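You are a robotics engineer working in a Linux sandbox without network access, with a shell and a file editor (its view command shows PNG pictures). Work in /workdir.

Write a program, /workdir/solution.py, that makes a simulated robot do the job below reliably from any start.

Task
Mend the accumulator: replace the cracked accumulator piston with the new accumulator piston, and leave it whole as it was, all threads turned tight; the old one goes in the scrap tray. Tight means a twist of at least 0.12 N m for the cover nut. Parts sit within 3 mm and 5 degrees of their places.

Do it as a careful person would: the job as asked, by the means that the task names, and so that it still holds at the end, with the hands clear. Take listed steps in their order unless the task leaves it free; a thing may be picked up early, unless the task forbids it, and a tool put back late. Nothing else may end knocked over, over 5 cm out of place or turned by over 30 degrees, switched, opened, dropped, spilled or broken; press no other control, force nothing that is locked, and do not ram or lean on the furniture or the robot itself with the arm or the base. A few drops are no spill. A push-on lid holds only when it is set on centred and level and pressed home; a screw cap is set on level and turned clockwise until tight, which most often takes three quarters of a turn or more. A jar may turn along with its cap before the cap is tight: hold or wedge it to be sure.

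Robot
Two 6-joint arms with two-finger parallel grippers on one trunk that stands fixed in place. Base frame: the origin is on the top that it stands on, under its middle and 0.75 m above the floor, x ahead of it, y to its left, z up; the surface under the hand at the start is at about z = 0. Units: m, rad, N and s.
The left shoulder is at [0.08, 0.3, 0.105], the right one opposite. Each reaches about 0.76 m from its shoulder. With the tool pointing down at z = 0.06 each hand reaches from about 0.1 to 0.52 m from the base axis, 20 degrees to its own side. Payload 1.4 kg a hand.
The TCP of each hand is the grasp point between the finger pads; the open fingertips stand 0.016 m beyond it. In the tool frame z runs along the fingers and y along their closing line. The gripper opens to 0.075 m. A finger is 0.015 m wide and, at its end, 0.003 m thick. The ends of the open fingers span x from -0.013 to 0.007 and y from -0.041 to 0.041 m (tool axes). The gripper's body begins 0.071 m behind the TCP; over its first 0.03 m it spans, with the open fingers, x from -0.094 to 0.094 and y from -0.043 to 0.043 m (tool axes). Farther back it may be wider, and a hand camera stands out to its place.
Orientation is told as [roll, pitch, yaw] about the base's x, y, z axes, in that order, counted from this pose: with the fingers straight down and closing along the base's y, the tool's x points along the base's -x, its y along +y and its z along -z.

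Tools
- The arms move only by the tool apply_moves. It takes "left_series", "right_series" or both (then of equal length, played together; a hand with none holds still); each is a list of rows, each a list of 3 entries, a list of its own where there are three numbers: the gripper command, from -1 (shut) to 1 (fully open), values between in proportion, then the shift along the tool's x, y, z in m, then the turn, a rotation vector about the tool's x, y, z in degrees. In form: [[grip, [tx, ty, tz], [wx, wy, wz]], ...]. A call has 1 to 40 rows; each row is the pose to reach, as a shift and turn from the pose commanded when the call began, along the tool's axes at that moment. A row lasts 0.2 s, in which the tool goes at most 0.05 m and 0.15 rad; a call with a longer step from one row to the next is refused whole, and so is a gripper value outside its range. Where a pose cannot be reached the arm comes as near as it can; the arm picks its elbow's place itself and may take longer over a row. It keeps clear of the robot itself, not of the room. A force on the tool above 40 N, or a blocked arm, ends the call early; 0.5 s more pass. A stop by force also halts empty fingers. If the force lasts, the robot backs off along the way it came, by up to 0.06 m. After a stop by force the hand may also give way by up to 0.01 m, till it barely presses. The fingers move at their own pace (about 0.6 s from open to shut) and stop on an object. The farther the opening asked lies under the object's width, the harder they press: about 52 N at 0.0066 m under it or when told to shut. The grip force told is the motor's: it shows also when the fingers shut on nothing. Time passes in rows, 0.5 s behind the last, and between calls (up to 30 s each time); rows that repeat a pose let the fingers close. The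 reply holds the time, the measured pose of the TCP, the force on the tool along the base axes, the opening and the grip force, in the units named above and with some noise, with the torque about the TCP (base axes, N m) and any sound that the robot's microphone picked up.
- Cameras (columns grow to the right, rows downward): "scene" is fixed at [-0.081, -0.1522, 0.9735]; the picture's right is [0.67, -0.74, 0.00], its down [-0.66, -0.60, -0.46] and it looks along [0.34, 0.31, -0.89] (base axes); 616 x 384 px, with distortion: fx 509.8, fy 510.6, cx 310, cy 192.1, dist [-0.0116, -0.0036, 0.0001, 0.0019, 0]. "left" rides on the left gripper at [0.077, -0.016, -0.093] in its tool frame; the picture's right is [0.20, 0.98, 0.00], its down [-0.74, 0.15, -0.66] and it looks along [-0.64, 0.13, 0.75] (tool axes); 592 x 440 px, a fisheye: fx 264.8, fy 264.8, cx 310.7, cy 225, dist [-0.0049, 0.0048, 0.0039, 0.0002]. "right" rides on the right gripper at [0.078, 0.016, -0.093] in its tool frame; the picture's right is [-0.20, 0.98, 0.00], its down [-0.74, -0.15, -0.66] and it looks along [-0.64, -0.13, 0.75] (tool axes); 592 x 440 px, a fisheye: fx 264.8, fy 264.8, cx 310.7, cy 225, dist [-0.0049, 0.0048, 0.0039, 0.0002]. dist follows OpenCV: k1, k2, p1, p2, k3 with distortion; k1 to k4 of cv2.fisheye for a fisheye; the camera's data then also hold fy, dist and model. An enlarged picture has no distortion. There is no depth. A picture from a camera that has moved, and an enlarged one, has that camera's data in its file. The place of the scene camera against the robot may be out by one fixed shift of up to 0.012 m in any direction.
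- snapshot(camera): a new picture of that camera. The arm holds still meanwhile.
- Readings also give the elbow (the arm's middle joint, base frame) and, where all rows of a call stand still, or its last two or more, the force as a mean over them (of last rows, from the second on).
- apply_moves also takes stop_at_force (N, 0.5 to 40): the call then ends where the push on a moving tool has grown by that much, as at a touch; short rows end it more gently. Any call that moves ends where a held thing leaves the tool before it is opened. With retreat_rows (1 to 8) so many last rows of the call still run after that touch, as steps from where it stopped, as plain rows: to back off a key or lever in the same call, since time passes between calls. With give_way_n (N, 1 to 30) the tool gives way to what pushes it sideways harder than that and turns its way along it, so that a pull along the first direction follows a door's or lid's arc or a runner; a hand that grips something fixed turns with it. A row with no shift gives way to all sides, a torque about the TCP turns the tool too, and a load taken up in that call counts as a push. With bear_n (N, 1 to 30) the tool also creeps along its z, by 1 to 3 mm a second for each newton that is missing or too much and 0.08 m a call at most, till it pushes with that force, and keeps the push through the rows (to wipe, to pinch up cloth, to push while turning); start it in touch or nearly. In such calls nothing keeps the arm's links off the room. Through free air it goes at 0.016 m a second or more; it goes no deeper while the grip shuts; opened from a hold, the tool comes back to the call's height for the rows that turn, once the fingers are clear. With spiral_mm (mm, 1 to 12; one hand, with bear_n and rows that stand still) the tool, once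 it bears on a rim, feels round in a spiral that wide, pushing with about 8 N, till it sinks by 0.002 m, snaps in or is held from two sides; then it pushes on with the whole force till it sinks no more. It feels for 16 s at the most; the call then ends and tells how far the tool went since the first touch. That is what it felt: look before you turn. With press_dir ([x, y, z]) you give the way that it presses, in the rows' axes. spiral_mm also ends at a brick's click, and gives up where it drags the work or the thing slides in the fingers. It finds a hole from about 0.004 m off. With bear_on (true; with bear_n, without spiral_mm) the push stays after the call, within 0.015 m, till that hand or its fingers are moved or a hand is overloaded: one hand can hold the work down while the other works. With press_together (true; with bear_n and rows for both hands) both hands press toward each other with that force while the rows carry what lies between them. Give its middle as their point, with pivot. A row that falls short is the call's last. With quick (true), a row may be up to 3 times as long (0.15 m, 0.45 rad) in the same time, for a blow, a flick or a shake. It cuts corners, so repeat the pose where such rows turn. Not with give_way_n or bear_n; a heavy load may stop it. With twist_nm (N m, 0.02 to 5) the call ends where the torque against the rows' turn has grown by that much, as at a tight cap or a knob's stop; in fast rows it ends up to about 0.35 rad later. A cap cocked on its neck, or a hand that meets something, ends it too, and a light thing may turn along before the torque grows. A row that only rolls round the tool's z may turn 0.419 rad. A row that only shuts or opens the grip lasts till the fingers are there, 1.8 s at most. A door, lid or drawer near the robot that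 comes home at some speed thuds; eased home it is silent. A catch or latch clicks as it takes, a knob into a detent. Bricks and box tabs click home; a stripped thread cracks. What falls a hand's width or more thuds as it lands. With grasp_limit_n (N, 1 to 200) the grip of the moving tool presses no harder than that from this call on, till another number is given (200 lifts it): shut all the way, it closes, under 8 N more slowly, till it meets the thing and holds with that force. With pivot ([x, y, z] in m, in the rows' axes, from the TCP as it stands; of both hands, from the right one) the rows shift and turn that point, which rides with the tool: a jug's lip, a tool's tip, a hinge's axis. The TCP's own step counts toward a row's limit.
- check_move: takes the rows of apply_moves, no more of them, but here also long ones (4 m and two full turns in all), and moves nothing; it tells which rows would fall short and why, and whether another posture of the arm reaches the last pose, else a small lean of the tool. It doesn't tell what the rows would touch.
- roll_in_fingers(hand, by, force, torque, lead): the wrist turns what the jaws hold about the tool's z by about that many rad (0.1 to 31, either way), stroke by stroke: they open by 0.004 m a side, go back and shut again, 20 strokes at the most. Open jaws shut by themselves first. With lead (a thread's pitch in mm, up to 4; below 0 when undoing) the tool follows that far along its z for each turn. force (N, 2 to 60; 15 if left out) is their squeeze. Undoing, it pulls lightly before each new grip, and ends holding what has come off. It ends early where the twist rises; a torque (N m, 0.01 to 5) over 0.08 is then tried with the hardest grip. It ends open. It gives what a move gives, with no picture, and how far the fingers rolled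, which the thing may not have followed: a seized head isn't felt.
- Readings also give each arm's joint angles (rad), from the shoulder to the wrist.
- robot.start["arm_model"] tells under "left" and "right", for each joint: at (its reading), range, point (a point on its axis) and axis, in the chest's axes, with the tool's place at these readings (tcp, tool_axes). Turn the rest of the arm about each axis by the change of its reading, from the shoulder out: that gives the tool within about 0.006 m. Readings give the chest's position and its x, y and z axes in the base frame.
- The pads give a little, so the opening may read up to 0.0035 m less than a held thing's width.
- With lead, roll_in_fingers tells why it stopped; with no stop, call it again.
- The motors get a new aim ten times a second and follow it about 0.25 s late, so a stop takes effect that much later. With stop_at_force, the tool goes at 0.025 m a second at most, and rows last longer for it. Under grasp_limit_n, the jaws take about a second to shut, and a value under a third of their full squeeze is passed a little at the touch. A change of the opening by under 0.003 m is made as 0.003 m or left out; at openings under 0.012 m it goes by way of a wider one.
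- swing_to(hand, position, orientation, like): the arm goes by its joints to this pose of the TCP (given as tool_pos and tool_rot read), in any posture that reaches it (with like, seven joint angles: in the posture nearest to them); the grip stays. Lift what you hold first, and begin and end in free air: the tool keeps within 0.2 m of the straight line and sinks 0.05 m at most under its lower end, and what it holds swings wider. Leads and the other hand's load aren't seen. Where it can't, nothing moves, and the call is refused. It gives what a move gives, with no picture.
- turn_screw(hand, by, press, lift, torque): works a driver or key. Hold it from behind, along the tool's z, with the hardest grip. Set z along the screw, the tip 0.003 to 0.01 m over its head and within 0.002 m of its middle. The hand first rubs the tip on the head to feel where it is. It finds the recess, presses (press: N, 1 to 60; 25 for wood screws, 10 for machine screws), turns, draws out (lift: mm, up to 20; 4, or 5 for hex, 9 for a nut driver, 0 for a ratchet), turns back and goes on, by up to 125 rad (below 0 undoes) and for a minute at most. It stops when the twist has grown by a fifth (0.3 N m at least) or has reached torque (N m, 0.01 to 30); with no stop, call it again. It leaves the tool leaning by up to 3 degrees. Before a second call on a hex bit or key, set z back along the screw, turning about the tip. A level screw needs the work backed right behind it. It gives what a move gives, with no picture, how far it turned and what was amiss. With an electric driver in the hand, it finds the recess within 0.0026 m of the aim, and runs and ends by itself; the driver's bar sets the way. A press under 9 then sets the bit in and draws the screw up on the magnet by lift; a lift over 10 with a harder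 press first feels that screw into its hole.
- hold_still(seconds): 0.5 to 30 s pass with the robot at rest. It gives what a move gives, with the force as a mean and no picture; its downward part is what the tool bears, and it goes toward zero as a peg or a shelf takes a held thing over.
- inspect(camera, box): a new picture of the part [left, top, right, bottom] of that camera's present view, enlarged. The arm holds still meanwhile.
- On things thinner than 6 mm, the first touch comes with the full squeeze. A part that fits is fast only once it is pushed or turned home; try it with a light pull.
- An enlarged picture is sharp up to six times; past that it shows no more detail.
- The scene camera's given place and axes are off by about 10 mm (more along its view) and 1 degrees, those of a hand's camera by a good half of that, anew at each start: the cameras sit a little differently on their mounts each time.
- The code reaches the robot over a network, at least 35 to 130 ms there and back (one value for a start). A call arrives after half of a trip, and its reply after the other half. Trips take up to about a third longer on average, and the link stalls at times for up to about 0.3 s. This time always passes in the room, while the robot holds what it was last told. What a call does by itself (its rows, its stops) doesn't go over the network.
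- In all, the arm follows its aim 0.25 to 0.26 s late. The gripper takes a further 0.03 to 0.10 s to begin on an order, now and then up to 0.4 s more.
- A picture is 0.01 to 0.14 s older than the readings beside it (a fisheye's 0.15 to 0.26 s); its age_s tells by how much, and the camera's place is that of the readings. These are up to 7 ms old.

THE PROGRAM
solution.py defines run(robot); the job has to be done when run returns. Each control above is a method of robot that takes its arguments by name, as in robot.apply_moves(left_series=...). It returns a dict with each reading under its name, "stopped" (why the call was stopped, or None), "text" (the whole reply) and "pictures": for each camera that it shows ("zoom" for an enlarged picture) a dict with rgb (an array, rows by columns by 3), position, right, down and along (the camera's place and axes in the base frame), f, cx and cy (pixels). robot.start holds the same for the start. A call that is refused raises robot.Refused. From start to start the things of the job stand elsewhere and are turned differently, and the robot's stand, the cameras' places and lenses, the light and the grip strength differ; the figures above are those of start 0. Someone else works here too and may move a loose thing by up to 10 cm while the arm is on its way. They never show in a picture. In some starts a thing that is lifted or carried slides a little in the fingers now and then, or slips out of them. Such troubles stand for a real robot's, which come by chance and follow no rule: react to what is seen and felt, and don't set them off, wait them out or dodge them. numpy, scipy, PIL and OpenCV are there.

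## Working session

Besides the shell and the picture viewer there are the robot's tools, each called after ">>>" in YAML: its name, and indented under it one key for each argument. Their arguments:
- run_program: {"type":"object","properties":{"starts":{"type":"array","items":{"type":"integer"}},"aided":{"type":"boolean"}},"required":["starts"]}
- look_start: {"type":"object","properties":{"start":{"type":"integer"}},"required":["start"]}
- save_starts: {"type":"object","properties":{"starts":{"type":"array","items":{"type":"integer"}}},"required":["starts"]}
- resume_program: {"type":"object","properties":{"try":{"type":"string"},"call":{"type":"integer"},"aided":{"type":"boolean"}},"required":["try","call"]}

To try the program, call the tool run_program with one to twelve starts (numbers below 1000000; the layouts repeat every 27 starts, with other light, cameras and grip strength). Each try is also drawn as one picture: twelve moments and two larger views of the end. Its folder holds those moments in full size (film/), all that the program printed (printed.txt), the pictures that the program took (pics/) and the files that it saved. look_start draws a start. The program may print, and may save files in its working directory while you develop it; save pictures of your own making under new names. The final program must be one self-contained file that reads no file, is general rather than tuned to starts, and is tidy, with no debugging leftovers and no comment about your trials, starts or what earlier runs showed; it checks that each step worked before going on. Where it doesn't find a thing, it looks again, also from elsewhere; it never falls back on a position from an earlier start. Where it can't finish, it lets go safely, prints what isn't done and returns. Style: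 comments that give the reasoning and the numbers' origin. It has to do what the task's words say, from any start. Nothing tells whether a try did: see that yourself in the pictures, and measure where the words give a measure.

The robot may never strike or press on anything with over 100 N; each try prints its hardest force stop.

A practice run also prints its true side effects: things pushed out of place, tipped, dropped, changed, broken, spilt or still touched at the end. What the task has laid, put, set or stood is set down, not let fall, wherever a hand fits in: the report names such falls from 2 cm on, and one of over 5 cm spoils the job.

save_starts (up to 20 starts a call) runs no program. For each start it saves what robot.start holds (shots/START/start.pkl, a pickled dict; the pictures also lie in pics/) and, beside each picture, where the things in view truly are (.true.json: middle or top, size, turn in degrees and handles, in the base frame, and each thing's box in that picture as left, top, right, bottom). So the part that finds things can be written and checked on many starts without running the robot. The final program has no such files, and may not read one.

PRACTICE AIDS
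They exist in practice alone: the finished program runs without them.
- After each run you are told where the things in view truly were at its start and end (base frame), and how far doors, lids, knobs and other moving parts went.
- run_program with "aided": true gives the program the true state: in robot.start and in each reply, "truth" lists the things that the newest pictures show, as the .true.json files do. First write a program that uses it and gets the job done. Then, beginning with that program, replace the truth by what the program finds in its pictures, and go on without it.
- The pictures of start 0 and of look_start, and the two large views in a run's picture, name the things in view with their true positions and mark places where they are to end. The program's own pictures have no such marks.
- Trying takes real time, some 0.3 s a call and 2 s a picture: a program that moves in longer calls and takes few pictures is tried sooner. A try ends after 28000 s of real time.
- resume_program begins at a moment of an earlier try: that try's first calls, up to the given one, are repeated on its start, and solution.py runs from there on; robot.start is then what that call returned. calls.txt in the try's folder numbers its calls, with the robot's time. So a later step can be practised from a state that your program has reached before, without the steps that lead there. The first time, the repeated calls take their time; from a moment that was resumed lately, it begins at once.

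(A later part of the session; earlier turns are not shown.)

```bash
cd /workdir && ls && ls dev runs && cat mk.sh && cat dev/base.py && cat dev/vis.py
```

```text
dev
kin.py
mk.sh
mont.py
pics
runs
shots
solution.py
start0
summ.py
v
dev:
arm.py
base.py
bundle.py
e1.py
e2.py
e3.py
e4.py
e5.py
e6.py
f0.py
f1.py
f2.py
he.py
id1.py
id2.py
kin2.py
m1.py
m1b.py
m2.py
shapes.py
util.py
vis.py

runs:
003_start2
004_start0
005_start0
006_start17
006_start21
006_start24
007_start12
007_start6
008_start6
009_start6
#!/bin/bash
cd /workdir; { cat dev/base.py; for f in vis kin2 shapes arm; do sed '/^from \(vis\|kin2\|shapes\) import/d' dev/$f.py; done; cat "$@"; } > solution.py; python3 -c "import ast;ast.parse(open('solution.py').read())"
import pickle, traceback
import numpy as np, cv2
from scipy.spatial.transform import Rotation as Rot
np.set_printoptions(precision=4, suppress=True, linewidth=160)
R0 = np.diag([-1., 1, -1])
LOG = []
class Rec:
    def __init__(s, r):
        s._r = r; s.start = r.start; s.Refused = r.Refused; LOG.append(("start", {}, s._strip(r.start)))
    def _strip(s, d):
        return {k: ({c: {a: b for a, b in p.items() if a != "rgb"} for c, p in v.items()} if k == "pictures" else v) for k, v in d.items()}
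    def __getattr__(s, n):
        def f(**kw):
            try:
                r = getattr(s._r, n)(**kw)
            except s.Refused as e:
                LOG.append((n, kw, {"refused": str(e)})); raise
            LOG.append((n, kw, s._strip(r))); return r
        return f
def rot_of(rpy): return Rot.from_euler("xyz", rpy).as_matrix() @ R0
def down(yaw): return rot_of([0, 0, yaw])
class Arm:
    def __init__(s, robot, side):
        s.r, s.side, s.last, s.grip = robot, side, robot.start, 1.0
        s.grip = s.last[side + "_grip_width"] / 0.0375 - 1
    def g(s, k): return np.array(s.last[s.side + "_" + k])
    @property
    def p(s): return s.g("tool_pos")
    @property
    def R(s): return rot_of(s.g("tool_rot"))
    def call(s, name, **kw):
        s.last = getattr(s.r, name)(**kw); return s.last
    def rows(s, rows, **kw):
        return s.call("apply_moves", **{s.side + "_series": [[float(g), [float(x) for x in t], [float(x) for x in w]] for g, t, w in rows]}, **kw)
    def rel(s, d, w=(0, 0, 0), step=0.03, hold=0, grip=None, **kw):
        if grip is not None: s.grip = grip
        d = s.R.T @ np.array(d, float); w = s.R.T @ np.array(w, float)
        n = int(max(1, np.ceil(np.linalg.norm(d) / step), np.ceil(np.linalg.norm(w) / 0.12)))
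        return s.rows([(s.grip, d * min(1, i / n), np.degrees(w) * min(1, i / n)) for i in range(1, n + 1 + hold)], **kw)
    def go(s, p, R=None, **kw):
        w = np.zeros(3) if R is None else Rot.from_matrix(R @ s.R.T).as_rotvec()
        return s.rel(np.array(p) - s.p, w, **kw)
    def show(s, tag=""):
        print(len(LOG) - 1, tag, "t", s.last["time"], "p", s.p, "rot", np.degrees(s.g("tool_rot")).round(1), "F", s.g("contact_force"), "M", s.g("moment"), "w", s.g("grip_width"), s.g("grip_force"), "stop:", s.last["stopped"])
def truth(r, name):
    return [t for t in r.get("truth") or [] if t["name"] == name and "centre" in t]
def run(robot):
    try:
        main(Rec(robot))
    except Exception:
        traceback.print_exc()
        print(traceback.format_exc())
    finally:
        pickle.dump(LOG, open("log.pkl", "wb"))
import numpy as np, cv2
from scipy.spatial import ConvexHull
from scipy.spatial.transform import Rotation as Rot

def frame(R=np.eye(3), p=(0, 0, 0)):
    T = np.eye(4); T[:3, :3] = R; T[:3, 3] = p
    return T
def rz(a): return Rot.from_rotvec([0, 0, a]).as_matrix()
def flat(x, y, z=0., yaw=0.): return frame(rz(yaw), (x, y, z))
def inv(T): return frame(T[:3, :3].T, -T[:3, :3].T @ T[:3, 3])
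def put(T, P): return np.asarray(P) @ T[:3, :3].T + T[:3, 3]
def step(x): return frame(Rot.from_rotvec(x[3:]).as_matrix(), x[:3])
def gap(T): return np.r_[T[:3, 3], Rot.from_matrix(T[:3, :3]).as_rotvec()]
def unit(v): return v / np.maximum(np.linalg.norm(v, axis=-1, keepdims=True), 1e-12)

class View:
    def __init__(s, pic):
        s.rgb = pic["rgb"]; s.f, s.c = pic["f"], np.array([pic["cx"], pic["cy"]])
        U, _, V = np.linalg.svd(np.array([pic["right"], pic["down"], pic["along"]]).T)
        s.pose = frame(U @ V, pic["position"])
        g = cv2.GaussianBlur(s.rgb.astype(np.float32), (0, 0), 0.8)
        level = 32 * (cv2.blur(g.mean(2), (31, 31))[..., None] + 25)
        s.gx, s.gy = cv2.Scharr(g, -1, 1, 0) / level, cv2.Scharr(g, -1, 0, 1) / level
    def px(s, P): return s.f * P[..., :2] / np.maximum(P[..., 2:], 1e-3) + s.c
    def inside(s, uv, m=3): return (uv > m).all(-1) & (uv < np.array(s.rgb.shape[1::-1]) - 1 - m).all(-1)
    def at(s, img, uv): return cv2.remap(img, uv[..., 0].astype(np.float32), uv[..., 1].astype(np.float32), cv2.INTER_LINEAR, borderMode=cv2.BORDER_REPLICATE)

def circle(r, n=24, at=(0, 0), phase=0.):
    a = phase + np.arange(n) * 2 * np.pi / n
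    return np.c_[np.cos(a), np.sin(a)] * r + at

class Shape:
    def __init__(s):
        s.P, s.T, s.solids, s.rods = np.zeros((0, 3)), np.zeros((0, 3)), [], []
    def line(s, a, b, n=None, pitch=0.002):
        a, b = np.array(a, float), np.array(b, float)
        n = n or max(2, int(np.linalg.norm(b - a) / pitch))
        s.P = np.r_[s.P, a + (b - a) * ((np.arange(n) + 0.5) / n)[:, None]]; s.T = np.r_[s.T, np.tile(unit(b - a), (n, 1))]
        return s
    def arc(s, r, z, at=(0, 0), a0=0, a1=2 * np.pi, n=24):
        a = a0 + (np.arange(n) + 0.5) / n * (a1 - a0)
        s.P = np.r_[s.P, np.c_[r * np.cos(a) + at[0], r * np.sin(a) + at[1], a * 0 + z]]; s.T = np.r_[s.T, np.c_[-np.sin(a), np.cos(a), 0 * a]]
        return s
    def prism(s, poly, z0, z1):
        poly = np.array(poly); e = unit(np.roll(poly, -1, 0) - poly); n = np.c_[e[:, 1], -e[:, 0], 0 * e[:, 0]]
        s.solids.append(np.r_[np.c_[n, (n[:, :2] * poly).sum(1)], [[0, 0, 1, z1], [0, 0, -1, -z0]]])
        return s
    def hull(s, pts):
        s.solids.append(np.unique(ConvexHull(pts).equations.round(7), axis=0) * [1, 1, 1, -1])
        return s
    def rod(s, r, z0, z1, at=(0, 0), n=6, solid=True):
        s.rods.append((np.array(at), r, z0, z1, n))
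        return s.prism(circle(r, 20, at), z0, z1) if solid else s
    def add(s, o, T=np.eye(4), edges=True):
        if edges:
            s.P = np.r_[s.P, put(T, o.P)]; s.T = np.r_[s.T, o.T @ T[:3, :3].T]
            s.rods += [(put(T, np.r_[c, 0])[:2], r, z0 + T[2, 3], z1 + T[2, 3], n) for c, r, z0, z1, n in o.rods]
        for h in o.solids:
            n = h[:, :3] @ T[:3, :3].T; s.solids.append(np.c_[n, h[:, 3] + n @ T[:3, 3]])
        return s
    def edges(s, eye):
        P, T = [s.P], [s.T]
        for c, r, z0, z1, n in s.rods:
            d = eye[:2] - c; a = np.arccos(min(1, r / max(np.linalg.norm(d), 1e-6)))
            for b in np.arctan2(d[1], d[0]) + np.array([a, -a]):
                P.append(np.c_[np.tile(c + r * np.array([np.cos(b), np.sin(b)]), (n, 1)), z0 + (z1 - z0) * (np.arange(n) + 0.5) / n]); T.append(np.tile([0, 0, 1.], (n, 1)))
        return np.concatenate(P), np.concatenate(T)
    def hides(s, eye, P, grow=-0.0002):
        out = np.zeros(len(P), bool)
        for h in s.solids:
            a = h[:, :3] @ eye - h[:, 3] - grow; b = (P - eye) @ h[:, :3].T
            t = -a / np.where(np.abs(b) < 1e-12, 1e-12, b)
            out |= np.maximum(np.where(b < 0, t, 0).max(1), 0) < np.minimum(np.where(b >= 0, t, 1).min(1), 1)
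        return out

def peaks(view, uv, n, reach, keep=5):
    s = np.arange(-reach, reach + 1.); t = n[:, ::-1] * [1, -1]
    g = 0
    for k in (-1.5, 0, 1.5):
        q = uv[:, None] + s[None, :, None] * n[:, None] + k * t[:, None]
        g = g + (view.at(view.gx, q) * n[:, None, :1] + view.at(view.gy, q) * n[:, None, 1:]) / 3
    e = np.sqrt((g ** 2).mean(2))
    l, m, r = e[:, :-2], e[:, 1:-1], e[:, 2:]
    top = np.where((m > l) & (m >= r), m, 0)
    i = np.argsort(-top, 1)[:, :keep]; take = lambda a: np.take_along_axis(a, i, 1)
    off = s[1:-1][i] + take(0.5 * (l - r) / np.minimum(l - 2 * m + r, -1e-9)).clip(-.5, .5)
    return off, take(top)

def project(view, T, P, D):
    Pc = put(T, P); uv = view.px(Pc); t = view.px(Pc + 1e-4 * D @ T[:3, :3].T) - uv
    return uv, unit(t)[:, ::-1] * [1, -1]

def draw(view, items, scale=1.5):
    im = cv2.resize(view.rgb, None, fx=scale, fy=scale, interpolation=cv2.INTER_CUBIC)
    for shape, T, col in items:
        eye = inv(T)[:3, 3]; P, D = shape.edges(eye); ok = ~shape.hides(eye, P)
        for u in view.px(put(T, P[ok])):
            cv2.circle(im, tuple((((u + .5) * scale - .5) * 16).astype(int).tolist()), 14, col, -1, cv2.LINE_AA, 4)
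    return im

def visible(view, shape, T, blockers=()):
    eye = inv(T)[:3, 3]; P, D = shape.edges(eye); Pc = put(T, P)
    ok = view.inside(view.px(Pc)) & (Pc[:, 2] > 0.02) & ~shape.hides(eye, P)
    for b, Tb in blockers:
        Ti = inv(Tb); ok &= ~b.hides(Ti[:3, 3], put(Ti, Pc), 0.0006)
    return P[ok], D[ok]

def shift_search(view, uv, n, reach, blur=2.0):
    """best shift in px of oriented points"""
    k = np.round(np.arctan2(n[:, 1], n[:, 0]) / np.pi * 8).astype(int) % 8
    S = np.zeros((2 * reach + 1,) * 2, np.float32)
    for b in range(8):
        a = b * np.pi / 8
        e = np.sqrt(((view.gx * np.cos(a) + view.gy * np.sin(a)) ** 2).mean(2)); x = np.sqrt(((view.gy * np.cos(a) - view.gx * np.sin(a)) ** 2).mean(2))
        e = np.maximum(e - x, 0); e = cv2.GaussianBlur(e / (e + 0.03), (0, 0), blur)
        e = np.pad(e, reach)
        for u, v in np.round(uv[k == b]).astype(int): S += e[v:v + 2 * reach + 1, u:u + 2 * reach + 1]
    v, u = np.unravel_index(S.argmax(), S.shape)
    return np.array([u, v]) - reach, S.max() / max(len(uv), 1)

def soft(off, st, d, w):
    L = st / (st + 0.03) * np.exp(-0.5 * ((off - d[:, None]) / w) ** 2)
    tot = L.sum(1)
    return (L * off).sum(1) / (tot + 1e-9), tot / (tot + 0.1)

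def fit(terms, x0, sigma, widths=(6, 4, 2.5, 1.5, 1, 0.7)):
    x = np.array(x0, float); sigma = np.array(sigma, float)
    for w in widths:
        data = []
        for view, shape, pose, blockers in terms:
            P, D = visible(view, shape, pose(x), blockers)
            if len(P):
                uv, n = project(view, pose(x), P, D); data.append((view, pose, P, uv, n) + peaks(view, uv, n, int(3 * w + 3)))
        if not data: return x, 0, None
        f = lambda x: np.concatenate([((v.px(put(pose(x), P)) - uv) * n).sum(1) for v, pose, P, uv, n, _, _ in data])
        off, st = np.concatenate([d[5] for d in data]), np.concatenate([d[6] for d in data])
        J = np.array([(f(x + 1e-6 * e) - f(x)) / 1e-6 for e in np.eye(len(x))]).T
        for _ in range(8):
            d = f(x); aim, wt = soft(off, st, d, w); wt = wt / (w + 0.5) ** 2 / 4
            H = J.T @ (J * wt[:, None]) + np.diag(sigma ** -2.)
            x = x + np.linalg.solve(H, J.T @ (wt * (aim - d)) - x / sigma ** 2)
    return x, soft(off, st, f(x), 1.0)[1].mean(), np.sqrt(np.diag(np.linalg.inv(H)))

def locate(view, shape, T, sigma, reach=0, blockers=(), widths=(6, 4, 2.5, 1.5, 1, 0.7)):
    x = np.zeros(6)
    if reach:
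        P, D = visible(view, shape, T, blockers); uv, n = project(view, T, P, D)
        d, _ = shift_search(view, uv, n, reach)
        x[:3] = T[:3, :3].T @ np.r_[d / view.f * put(T, P)[:, 2].mean(), 0]
    x, q, sd = fit([(view, shape, lambda x: T @ step(x), blockers)], x, sigma, widths)
    return T @ step(x), q, sd
```

```bash
cd /workdir && cat dev/kin2.py && cat dev/shapes.py && cat dev/arm.py && cat dev/e6.py && cat dev/util.py
```

```text
from vis import *
R0=np.diag([-1.,1,-1]); JN=[0,1,3,4,5,6]
def tool(r,s='left'): return frame(Rot.from_euler('xyz',r[s+'_tool_rot']).as_matrix()@R0,r[s+'_tool_pos'])
class Chain:
    def __init__(s,start,side):
        m=start['arm_model'][side]; c=frame(np.array(start['chest axes']).T,start['chest position'])
        s.at=np.array(m['at'])[JN]; s.range=np.array(m['range'])[JN]
        s.pt=put(c,np.array(m['point'])[JN]); s.ax=unit(np.array(m['axis'])[JN])@c[:3,:3].T
        U,_,V=np.linalg.svd(np.array(m['tool_axes']).T); s.home=c@frame(U@V,m['tcp'])
    def fk(s,q,jac=False):
        T=np.eye(4); P=[];A=[]
        Rs=Rot.from_rotvec(s.ax*(q-s.at)[:,None]).as_matrix()
        for p,a,R in zip(s.pt,s.ax,Rs):
            P.append(put(T,p));A.append(T[:3,:3]@a); T=T@frame(R,p-R@p)
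        T=T@s.home
        return (T,np.c_[np.cross(A,T[:3,3]-P),A].T) if jac else T
    def ik(s,T,q):
        q=np.array(q)
        for _ in range(30):
            F,J=s.fk(q,True); e=np.r_[T[:3,3]-F[:3,3],Rot.from_matrix(T[:3,:3]@F[:3,:3].T).as_rotvec()]
            if np.abs(e).max()<1e-6: break
            q=q+np.linalg.solve(J.T@J+1e-6*np.eye(6),J.T@e).clip(-.3,.3)
        return q
from vis import *
STUD_R, STUD_TOP, SEAT, DECK = 0.053, 0.072, 0.052, 0.059
THIRD = 2 * np.pi / 3

def lobed(s, z0, z1, rims):
    """The three-eared outline that body and cover share."""
    s.prism(circle(0.036), z0, z1)
    x0, y0 = 0.0326, 0.0153
    a = np.linspace(-1, 1, 9) * (np.pi / 2 - 0.16); tip = np.c_[STUD_R + 0.012 * np.cos(a), 0.012 * np.sin(a)]
    for k in range(3):
        e = Shape().prism(np.r_[[(x0, -y0)], tip, [(x0, y0)]], z0, z1)
        for z in rims:
            e.line((x0, -y0, z), np.r_[tip[0], z], 10).line((x0, y0, z), np.r_[tip[-1], z], 10).arc(0.012, z, (STUD_R, 0), a[0], a[-1], 14)
            if z > z0 or z0 == 0: e.arc(0.036, z, (0, 0), 0.44, THIRD - 0.44, 16)
        s.add(e, flat(0, 0, 0, k * THIRD))
    return s

def outline(s, poly, z, pitch):
    for i in range(len(poly)): s.line(np.r_[poly[i - 1], z], np.r_[poly[i], z], pitch=pitch)
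    return s
def box(x0, x1, y0, y1): return np.array([(x0, y0), (x1, y0), (x1, y1), (x0, y1)])

def make_body(top=False):
    s = Shape().prism(box(-0.045, 0.045, -0.05, 0.05), 0, 0.0049)
    outline(s, box(-0.045, 0.045, -0.05, 0.05), 0.0049, 0.004)
    outline(s, box(-0.0438, -0.0351, -0.028, 0.028), 0.0061, 0.0025)
    for c in box(-0.036, 0.036, -0.041, 0.041):
        s.arc(0.0065, 0.0068, c, n=12).prism(circle(0.0048, 8, c), 0, 0.0105)
    s.prism(circle(0.036), 0, SEAT)
    lobed(s, 0.042, SEAT, (0.042, SEAT))
    for c in circle(STUD_R, 3):
        s.arc(0.003, STUD_TOP, c, n=12)
        if top: s.rod(0.004, SEAT, STUD_TOP - 0.001, c)
    return s
def make_cover():
    s = lobed(Shape(), 0, 0.007, (0, 0.007))
    return s.rod(0.019, 0.007, 0.028).arc(0.017, 0.030, n=40).arc(0.019, 0.028, n=30).arc(0.019, 0.0071, n=30).prism(circle(0.017), 0.02, 0.030)
def make_nut():
    h = circle(0.0093, 6, phase=np.pi / 6); s = Shape().prism(h, 0, 0.0109)
    for c in h: s.line(np.r_[c, 0.002], np.r_[c, 0.0109], 4)
    return outline(s, h, 0.0109, 0.0015).arc(0.0095, 0.0003, n=30).arc(0.0042, 0.0109, n=20)
def make_fingers(w):
    s = Shape()
    for sg in (1, -1):
        V = lambda x, y, z: np.array([x, sg * (w / 2 + y), z])
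        a, b, c, d = V(0.0066, -0.0002, 0.016), V(-0.0065, -0.0002, 0.016), V(-0.0377, 0.0012, -0.020), V(0.0075, 0.002, -0.06)
        t, k, sh = V(0.0066, 0.0027, 0.016), V(0.0061, 0.0077, -0.0101), V(0.0063, 0.020, -0.040)
        mix = lambda p, q, u: p + (q - p) * u
        s.line(mix(a, b, .15), mix(a, b, .8), 8).line(mix(b, c, .08), c, 22).line(mix(t, k, .1), mix(t, k, .95), 14).line(mix(k, sh, .05), sh, 22).line(mix(a, t, .3), mix(a, t, .7), 2)
        s.hull([a, b, mix(b, c, 2), d, t, V(-0.0065, 0.002, 0.016), k, V(-0.06, 0.005, -0.056), V(0.006, 0.0077, -0.06)])
        s.hull([k, mix(k, sh, 1.7), d, V(0.006, 0.002, -0.01), V(-0.04, 0.003, -0.06), V(-0.04, 0.025, -0.06)])
    return s
BODY, OPEN_BODY, COVER, NUT = make_body(), make_body(True), make_cover(), make_nut()
CLOSED = Shape().add(BODY).add(COVER, flat(0, 0, SEAT))
def stud(k, z=DECK): return flat(0, 0, 0, k * THIRD) @ flat(STUD_R, 0, z)
from kin2 import *
from shapes import *
DEAD = np.array([0.006, 0.020, 0.012, 0.012, 0.0125, 0.012])
NOMINAL = {'left': step(np.array([77.46, -15.95, -93.63, -599.2, -488.02, 1303.68]) / 1000), 'right': step(np.array([77.5, 16.05, -93.71, -514.76, -632.58, 1689.7]) / 1000)}
def mixT(A, B, u):
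    return frame(A[:3, :3] @ Rot.from_rotvec(u * gap(inv(A) @ B)[3:]).as_matrix(), A[:3, 3] + u * (B[:3, 3] - A[:3, 3]))
def upright(p, yaw): return frame(rz(yaw) @ R0, p)
class Hand:
    def __init__(s, robot, side):
        s.robot, s.side, s.chain = robot, side, Chain(robot.start, side)
        s.mount, s.dq, s.centre = NOMINAL[side], np.zeros(6), np.zeros(6)
        s.read(robot.start); s.cmd = s.chain.fk(s.q); s.opening = s.width
    def read(s, r):
        s.last = r; g = lambda k: np.array(r[s.side + "_" + k])
        s.q = s.chain.ik(tool(r, s.side), g("joint angles")[JN]); s.width, s.force, s.squeeze = float(g("grip_width")), g("contact_force"), float(g("grip_force"))
    @property
    def pose(s): return s.chain.fk(s.q + s.dq)
    def show(s, tag=""):
        T = s.pose
        print(len(LOG) - 1, tag, "t", s.last["time"], "p", (T[:3, 3] * 1000).round(1), "rot", np.degrees(Rot.from_matrix(T[:3, :3] @ R0).as_euler("xyz")).round(1), "F", s.force, "Mz", s.last[s.side + "_moment"][2], "w", s.width, s.squeeze, s.last["stopped"] or "")
    def send(s, poses, **kw):
        rows = []
        for T in poses:
            d = gap(inv(s.cmd) @ T); rows.append([float(np.clip(s.opening / 0.0375 - 1, -1, 1)), d[:3].tolist(), np.degrees(d[3:]).tolist()])
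        s.read(s.robot.apply_moves(**{s.side + "_series": rows}, **kw)); s.cmd = poses[-1]
        if s.last["stopped"]: s.resync()
    def resync(s):
        s.cmd, s.centre = s.chain.fk(s.q), np.zeros(6)
    def grip(s, opening, **kw):
        s.opening = opening; s.send([s.cmd], **kw)
    def move(s, goal, pace=0.025, free=True, hold=1, **kw):
        start, q0 = s.pose, s.q; d = gap(inv(start) @ goal)
        n = int(max(1, np.ceil(np.linalg.norm(d[:3]) / pace), np.ceil(np.linalg.norm(d[3:]) / 0.075)))
        qs = [q0]
        for k in range(1, n + 1): qs.append(s.chain.ik(mixT(start, goal, k / n), qs[-1] + s.dq) - s.dq)
        qs = np.array(qs); way = np.sign(np.diff(qs, axis=0)) * (np.ptp(qs, axis=0) > 0.001)
        aims = np.clip(qs[1:] + s.centre + way * DEAD, *s.chain.range.T)
        poses = [s.chain.fk(q) for q in aims]; poses += poses[-1:] * hold
        for k in range(0, len(poses), 40): s.send(poses[k:k + 40], **kw)
        if free and not s.last["stopped"]:
            moved = way[-1] * (s.q - q0) > 0.003
            s.centre = np.where(moved, s.centre + 0.6 * (aims[-1] - s.q - way[-1] * DEAD - s.centre), s.centre + 0.5 * way[-1] * np.minimum(np.abs(qs[-1] - s.q), 0.004) * (way[-1] * (qs[-1] - s.q) > 0))
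    def miss(s, goal):
        T = s.pose; return goal[:3, 3] - T[:3, 3], np.linalg.norm(gap(inv(T) @ goal)[3:])
    def reach(s, goal, tol=0.0007, tries=5, **kw):
        for _ in range(tries):
            s.move(goal, **kw); d, a = s.miss(goal)
            if np.linalg.norm(d * [1, 1, 0.6]) < tol and a < 0.015: return True
        return False
    def look(s, box=(185, 50, 435, 280)):
        v = View(s.robot.inspect(camera=s.side, box=list(box))["pictures"]["zoom"]); v.q = s.q; return v
    def calibrate(s):
        shots = []
        for w in (0.075, 0.040, 0.014):
            s.grip(w); shots.append((s.look((160, 140, 460, 340)), make_fingers(s.width)))
        T = inv(NOMINAL[s.side]); sig = [.008] * 3 + [.006] * 3
        T1, q, _ = locate(*shots[1], T, sig, 60)
        x, q, sd = fit([(v, f, lambda x: T @ step(x), ()) for v, f in shots], gap(inv(T) @ T1), sig)
        s.mount = inv(T @ step(x)); print("mount", q, (s.mount[:3, 3] - NOMINAL[s.side][:3, 3]) * 1000, np.degrees(x[3:]))
    def fingers(s): return (make_fingers(s.width), inv(s.mount))
    def sight(s, shape, A, reach=20, sig=(.004, .004, .004, .02, .02, .02), blockers=()):
        v = s.look(); T, q, sd = locate(v, shape, inv(s.pose @ s.mount) @ A, sig, reach, [s.fingers(), *blockers])
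        old = s.pose; s.dq = s.chain.ik(A @ inv(T) @ inv(s.mount), s.q + s.dq) - s.q
        print("  sight q %.2f" % q, "shift", ((s.pose - old)[:3, 3] * 1000).round(1), "dq", (s.dq * 1000).round(0))
        return v, T
def tell(r, name="cover nut"):
    for t in truth(r, name): print("     ", name, t["centre"], t["yaw"], t["tilt"], t["foot_top_z"])
def checkpoint(name, *objs):
    hands = [o for o in objs if isinstance(o, Hand)]; keep = [h.robot for h in hands]
    for h in hands: h.robot = None
    pickle.dump([o.__dict__ if isinstance(o, Hand) else o for o in objs], open(f"ck_{name}.pkl", "wb")); print("CHECKPOINT", name, len(LOG) - 1)
    for h, r in zip(hands, keep): h.robot = r
def roll(h, p, y0, y1, z0, z1, **kw):
    n = int(np.ceil(abs(y1 - y0) / 0.11)); qs = [h.q]
    for k in range(1, n + 1): qs.append(h.chain.ik(upright([p[0], p[1], z0 + (z1 - z0) * k / n], y0 + (y1 - y0) * k / n), qs[-1] + h.dq) - h.dq)
    qs = np.array(qs); way = np.clip(np.gradient(qs, axis=0)[1:] / 0.002, -1, 1)
    poses = [h.chain.fk(q) for q in np.clip(qs[1:] + h.centre + way * DEAD, *h.chain.range.T)]
    h.send(poses + poses[-1:], **kw)
def main(robot):
    h = Hand(robot, "left")
    n = np.array([t["centre"] for t in truth(robot.start, "cover nut")]); c = n.mean(0) * [1, 1, 0]
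    A = flat(*c); yaw = np.arctan2(c[1] - 0.3, c[0] - 0.06)
    h.move(upright([0.33, 0.28, 0.14], 0))
    h.move(upright(c + [0, 0, 0.135], yaw)); h.show()
    h.calibrate(); h.grip(0.03)
    h.sight(CLOSED, A, 70, (.015, .015, .015, .08, .08, .08))
    p = (A @ stud(0))[:3, 3]; y0 = np.radians(-120); y1 = np.radians(0)
    for z in (0.036, 0.0185):
        h.reach(upright(p + [0, 0, z], y0)); h.show()
        h.sight(CLOSED, A)
    z = 0.0775
    def nut(z):
        v, T = h.sight(CLOSED, A)
        best = max((locate(v, NUT, T @ stud(0, zz) @ flat(0, 0, 0, a), (.0003, .0003, .003, .01, .01, .3), 0, [h.fingers()]) for zz in (z - 0.0185, z - 0.016) for a in (0, .35, .7)), key=lambda r: r[1])
        N = inv(T) @ best[0]; print("   nut q %.2f" % best[1], (N[:3, 3] * 1000).round(2), np.degrees(gap(N)[3:]).round(1), truth(LOG[-1][2], "cover nut")[0])
        return N[2, 3]
    for k in range(8):
        h.reach(upright([p[0], p[1], z], y0), tol=0.001, tries=2); h.show("before")
        h.grip(0); h.show("shut")
        roll(h, p, y0, y1, z, z + 0.0006); h.show("rolled")
        h.grip(0.028); h.show("open")
        z = nut(z) + 0.0185
        roll(h, p, y1, y0, z, z); h.show("back")
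        h.sight(CLOSED, A)
    checkpoint("a", h, A)
import glob, json, pickle, numpy as np
from PIL import Image
def load(png):
    d = json.load(open(png[:-4] + ".json")); d["rgb"] = np.array(Image.open(png).convert("RGB")); return d
def tile(ims, cols, out, sc=1):
    w = max(i.shape[1] for i in ims); h = max(i.shape[0] for i in ims)
    M = Image.new("RGB", (w * cols, h * ((len(ims) + cols - 1) // cols)))
    for k, i in enumerate(ims): M.paste(Image.fromarray(np.ascontiguousarray(i)), ((k % cols) * w, (k // cols) * h))
    if sc != 1: M = M.resize((int(M.width * sc), int(M.height * sc)), Image.LANCZOS)
    M.save(out)
def pics(run, kind="zoom"):
    """[(call no, call name, args, reply, picture)]"""
    L = pickle.load(open(run + "/log.pkl", "rb")); fs = sorted(glob.glob(run + f"/pics/*_{kind}.png"), key=lambda f: int(f.split("/")[-1].split("_")[0]))
    idx = [i for i, l in enumerate(L) if kind in l[2].get("pictures", {})]
    fs = fs[len(fs) - len(idx):]
    return L, [(i, load(f)) for i, f in zip(idx, fs)]
```

View /workdir/start0/pics/000_scene.png

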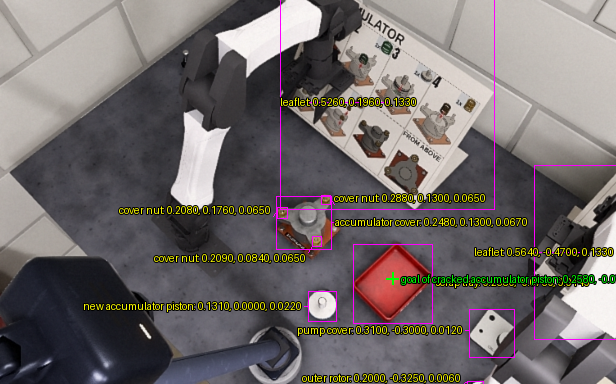

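```bash
cd /workdir && ls runs/009_start6 runs/009_start6/pics | head -60; cat runs/009_start6/printed.txt | tail -50; cat runs/009_start6/calls.txt | tail -20; ls v | head -80
```

```text
runs/009_start6:
calls.txt
film
film.png
log.pkl
pics
printed.txt
solution.py

runs/009_start6/pics:
000_left.json
000_left.png
000_right.json
000_right.png
000_scene.json
000_scene.png
005_zoom.json
005_zoom.png
007_zoom.json
007_zoom.png
009_zoom.json
009_zoom.png
011_zoom.json
011_zoom.png
016_zoom.json
016_zoom.png
023_zoom.json
023_zoom.png
031_zoom.json
031_zoom.png
034_zoom.json
034_zoom.png
041_zoom.json
041_zoom.png
044_zoom.json
044_zoom.png
051_zoom.json
051_zoom.png
054_zoom.json
054_zoom.png
061_zoom.json
061_zoom.png
064_zoom.json
064_zoom.png
071_zoom.json
071_zoom.png
074_zoom.json
074_zoom.png
081_zoom.json
081_zoom.png
084_zoom.json
084_zoom.png
091_zoom.json
091_zoom.png
094_zoom.json
094_zoom.png
73 open t 115.4 p [288.9  78.6  81.9] rot [-0.4 -0.1 -0.4] F [-0.5  1.   0.4] Mz 0.01 w 0.0282 0.1 
  sight q 0.84 shift [-0.3  1.4 -0.5] dq [ 29. -28.  24. -33.  45.  56.]
   nut q 0.71 [53.07  0.08 62.28] [ 0.   0.1 29.4] {'name': 'cover nut', 'centre': [0.288, 0.08, 0.067], 'size': [0.019, 0.019, 0.011], 'yaw': 29.0, 'tilt': 0, 'foot_top_z': [0.062, 0.073]}
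75 back t 120.5 p [287.7  77.5  80.2] rot [   0.4   -0.2 -119.4] F [ 4.7 -4.1  1.1] Mz 0.06 w 0.0282 0.1 
  sight q 0.83 shift [-0.4  0.   0.5] dq [ 26. -29.  22. -33.  41.  72.]
78 before t 122.7 p [288.7  77.2  80.2] rot [   0.3   -0.4 -120.5] F [ 1.4 -1.4  1.1] Mz 0.02 w 0.0282 0.1 
79 shut t 123.7 p [286.5  78.4  80.2] rot [  -0.2   -0.4 -120.5] F [ 1.7  0.4 -0.1] Mz 0.1 w 0.0174 52.6 
Traceback (most recent call last):
  File "solution.py", line 49, in run
    main(Rec(robot))
    ~~~~^^^^^^^^^^^^
  File "solution.py", line 379, in main
    roll(h, p, y0, y1, z, z + 0.0006); h.show("rolled")
    ~~~~^^^^^^^^^^^^^^^^^^^^^^^^^^^^^
  File "solution.py", line 357, in roll
    h.send(poses + poses[-1:], **kw)
    ~~~~~~^^^^^^^^^^^^^^^^^^^^^^^^^^
  File "solution.py", line 304, in send
    s.read(s.robot.apply_moves(**{s.side + "_series": rows}, **kw)); s.cmd = poses[-1]
           ~~~~~~~~~~~~~~~~~~~^^^^^^^^^^^^^^^^^^^^^^^^^^^^^^^^^^^^
  File "solution.py", line 15, in f
    r = getattr(s._r, n)(**kw)
Refused: row 1 steps farther than a row can; nothing moved
Traceback (most recent call last):
  File "solution.py", line 49, in run
    main(Rec(robot))
    ~~~~^^^^^^^^^^^^
  File "solution.py", line 379, in main
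    roll(h, p, y0, y1, z, z + 0.0006); h.show("rolled")
    ~~~~^^^^^^^^^^^^^^^^^^^^^^^^^^^^^
  File "solution.py", line 357, in roll
    h.send(poses + poses[-1:], **kw)
    ~~~~~~^^^^^^^^^^^^^^^^^^^^^^^^^^
  File "solution.py", line 304, in send
    s.read(s.robot.apply_moves(**{s.side + "_series": rows}, **kw)); s.cmd = poses[-1]
           ~~~~~~~~~~~~~~~~~~~^^^^^^^^^^^^^^^^^^^^^^^^^^^^^^^^^^^^
  File "solution.py", line 15, in f
    r = getattr(s._r, n)(**kw)
Refused: row 1 steps farther than a row can; nothing moved

60 91.7 s inspect
61 92.9 s apply_moves
62 93.9 s apply_moves
63 94.8 s apply_moves
64 99.6 s apply_moves
65 100.9 s apply_moves
66 101.0 s inspect
67 106.1 s apply_moves
68 106.2 s inspect
69 107.4 s apply_moves
70 108.3 s apply_moves
71 109.3 s apply_moves
72 114.0 s apply_moves
73 115.4 s apply_moves
74 115.5 s inspect
75 120.5 s apply_moves
76 120.5 s inspect
77 121.8 s apply_moves
78 122.7 s apply_moves
79 123.7 s apply_moves
X0.pkl
a.png
f2.pkl
m1.pkl
m2.pkl
scenes0.png
scenes1.png
scenes2.png
```

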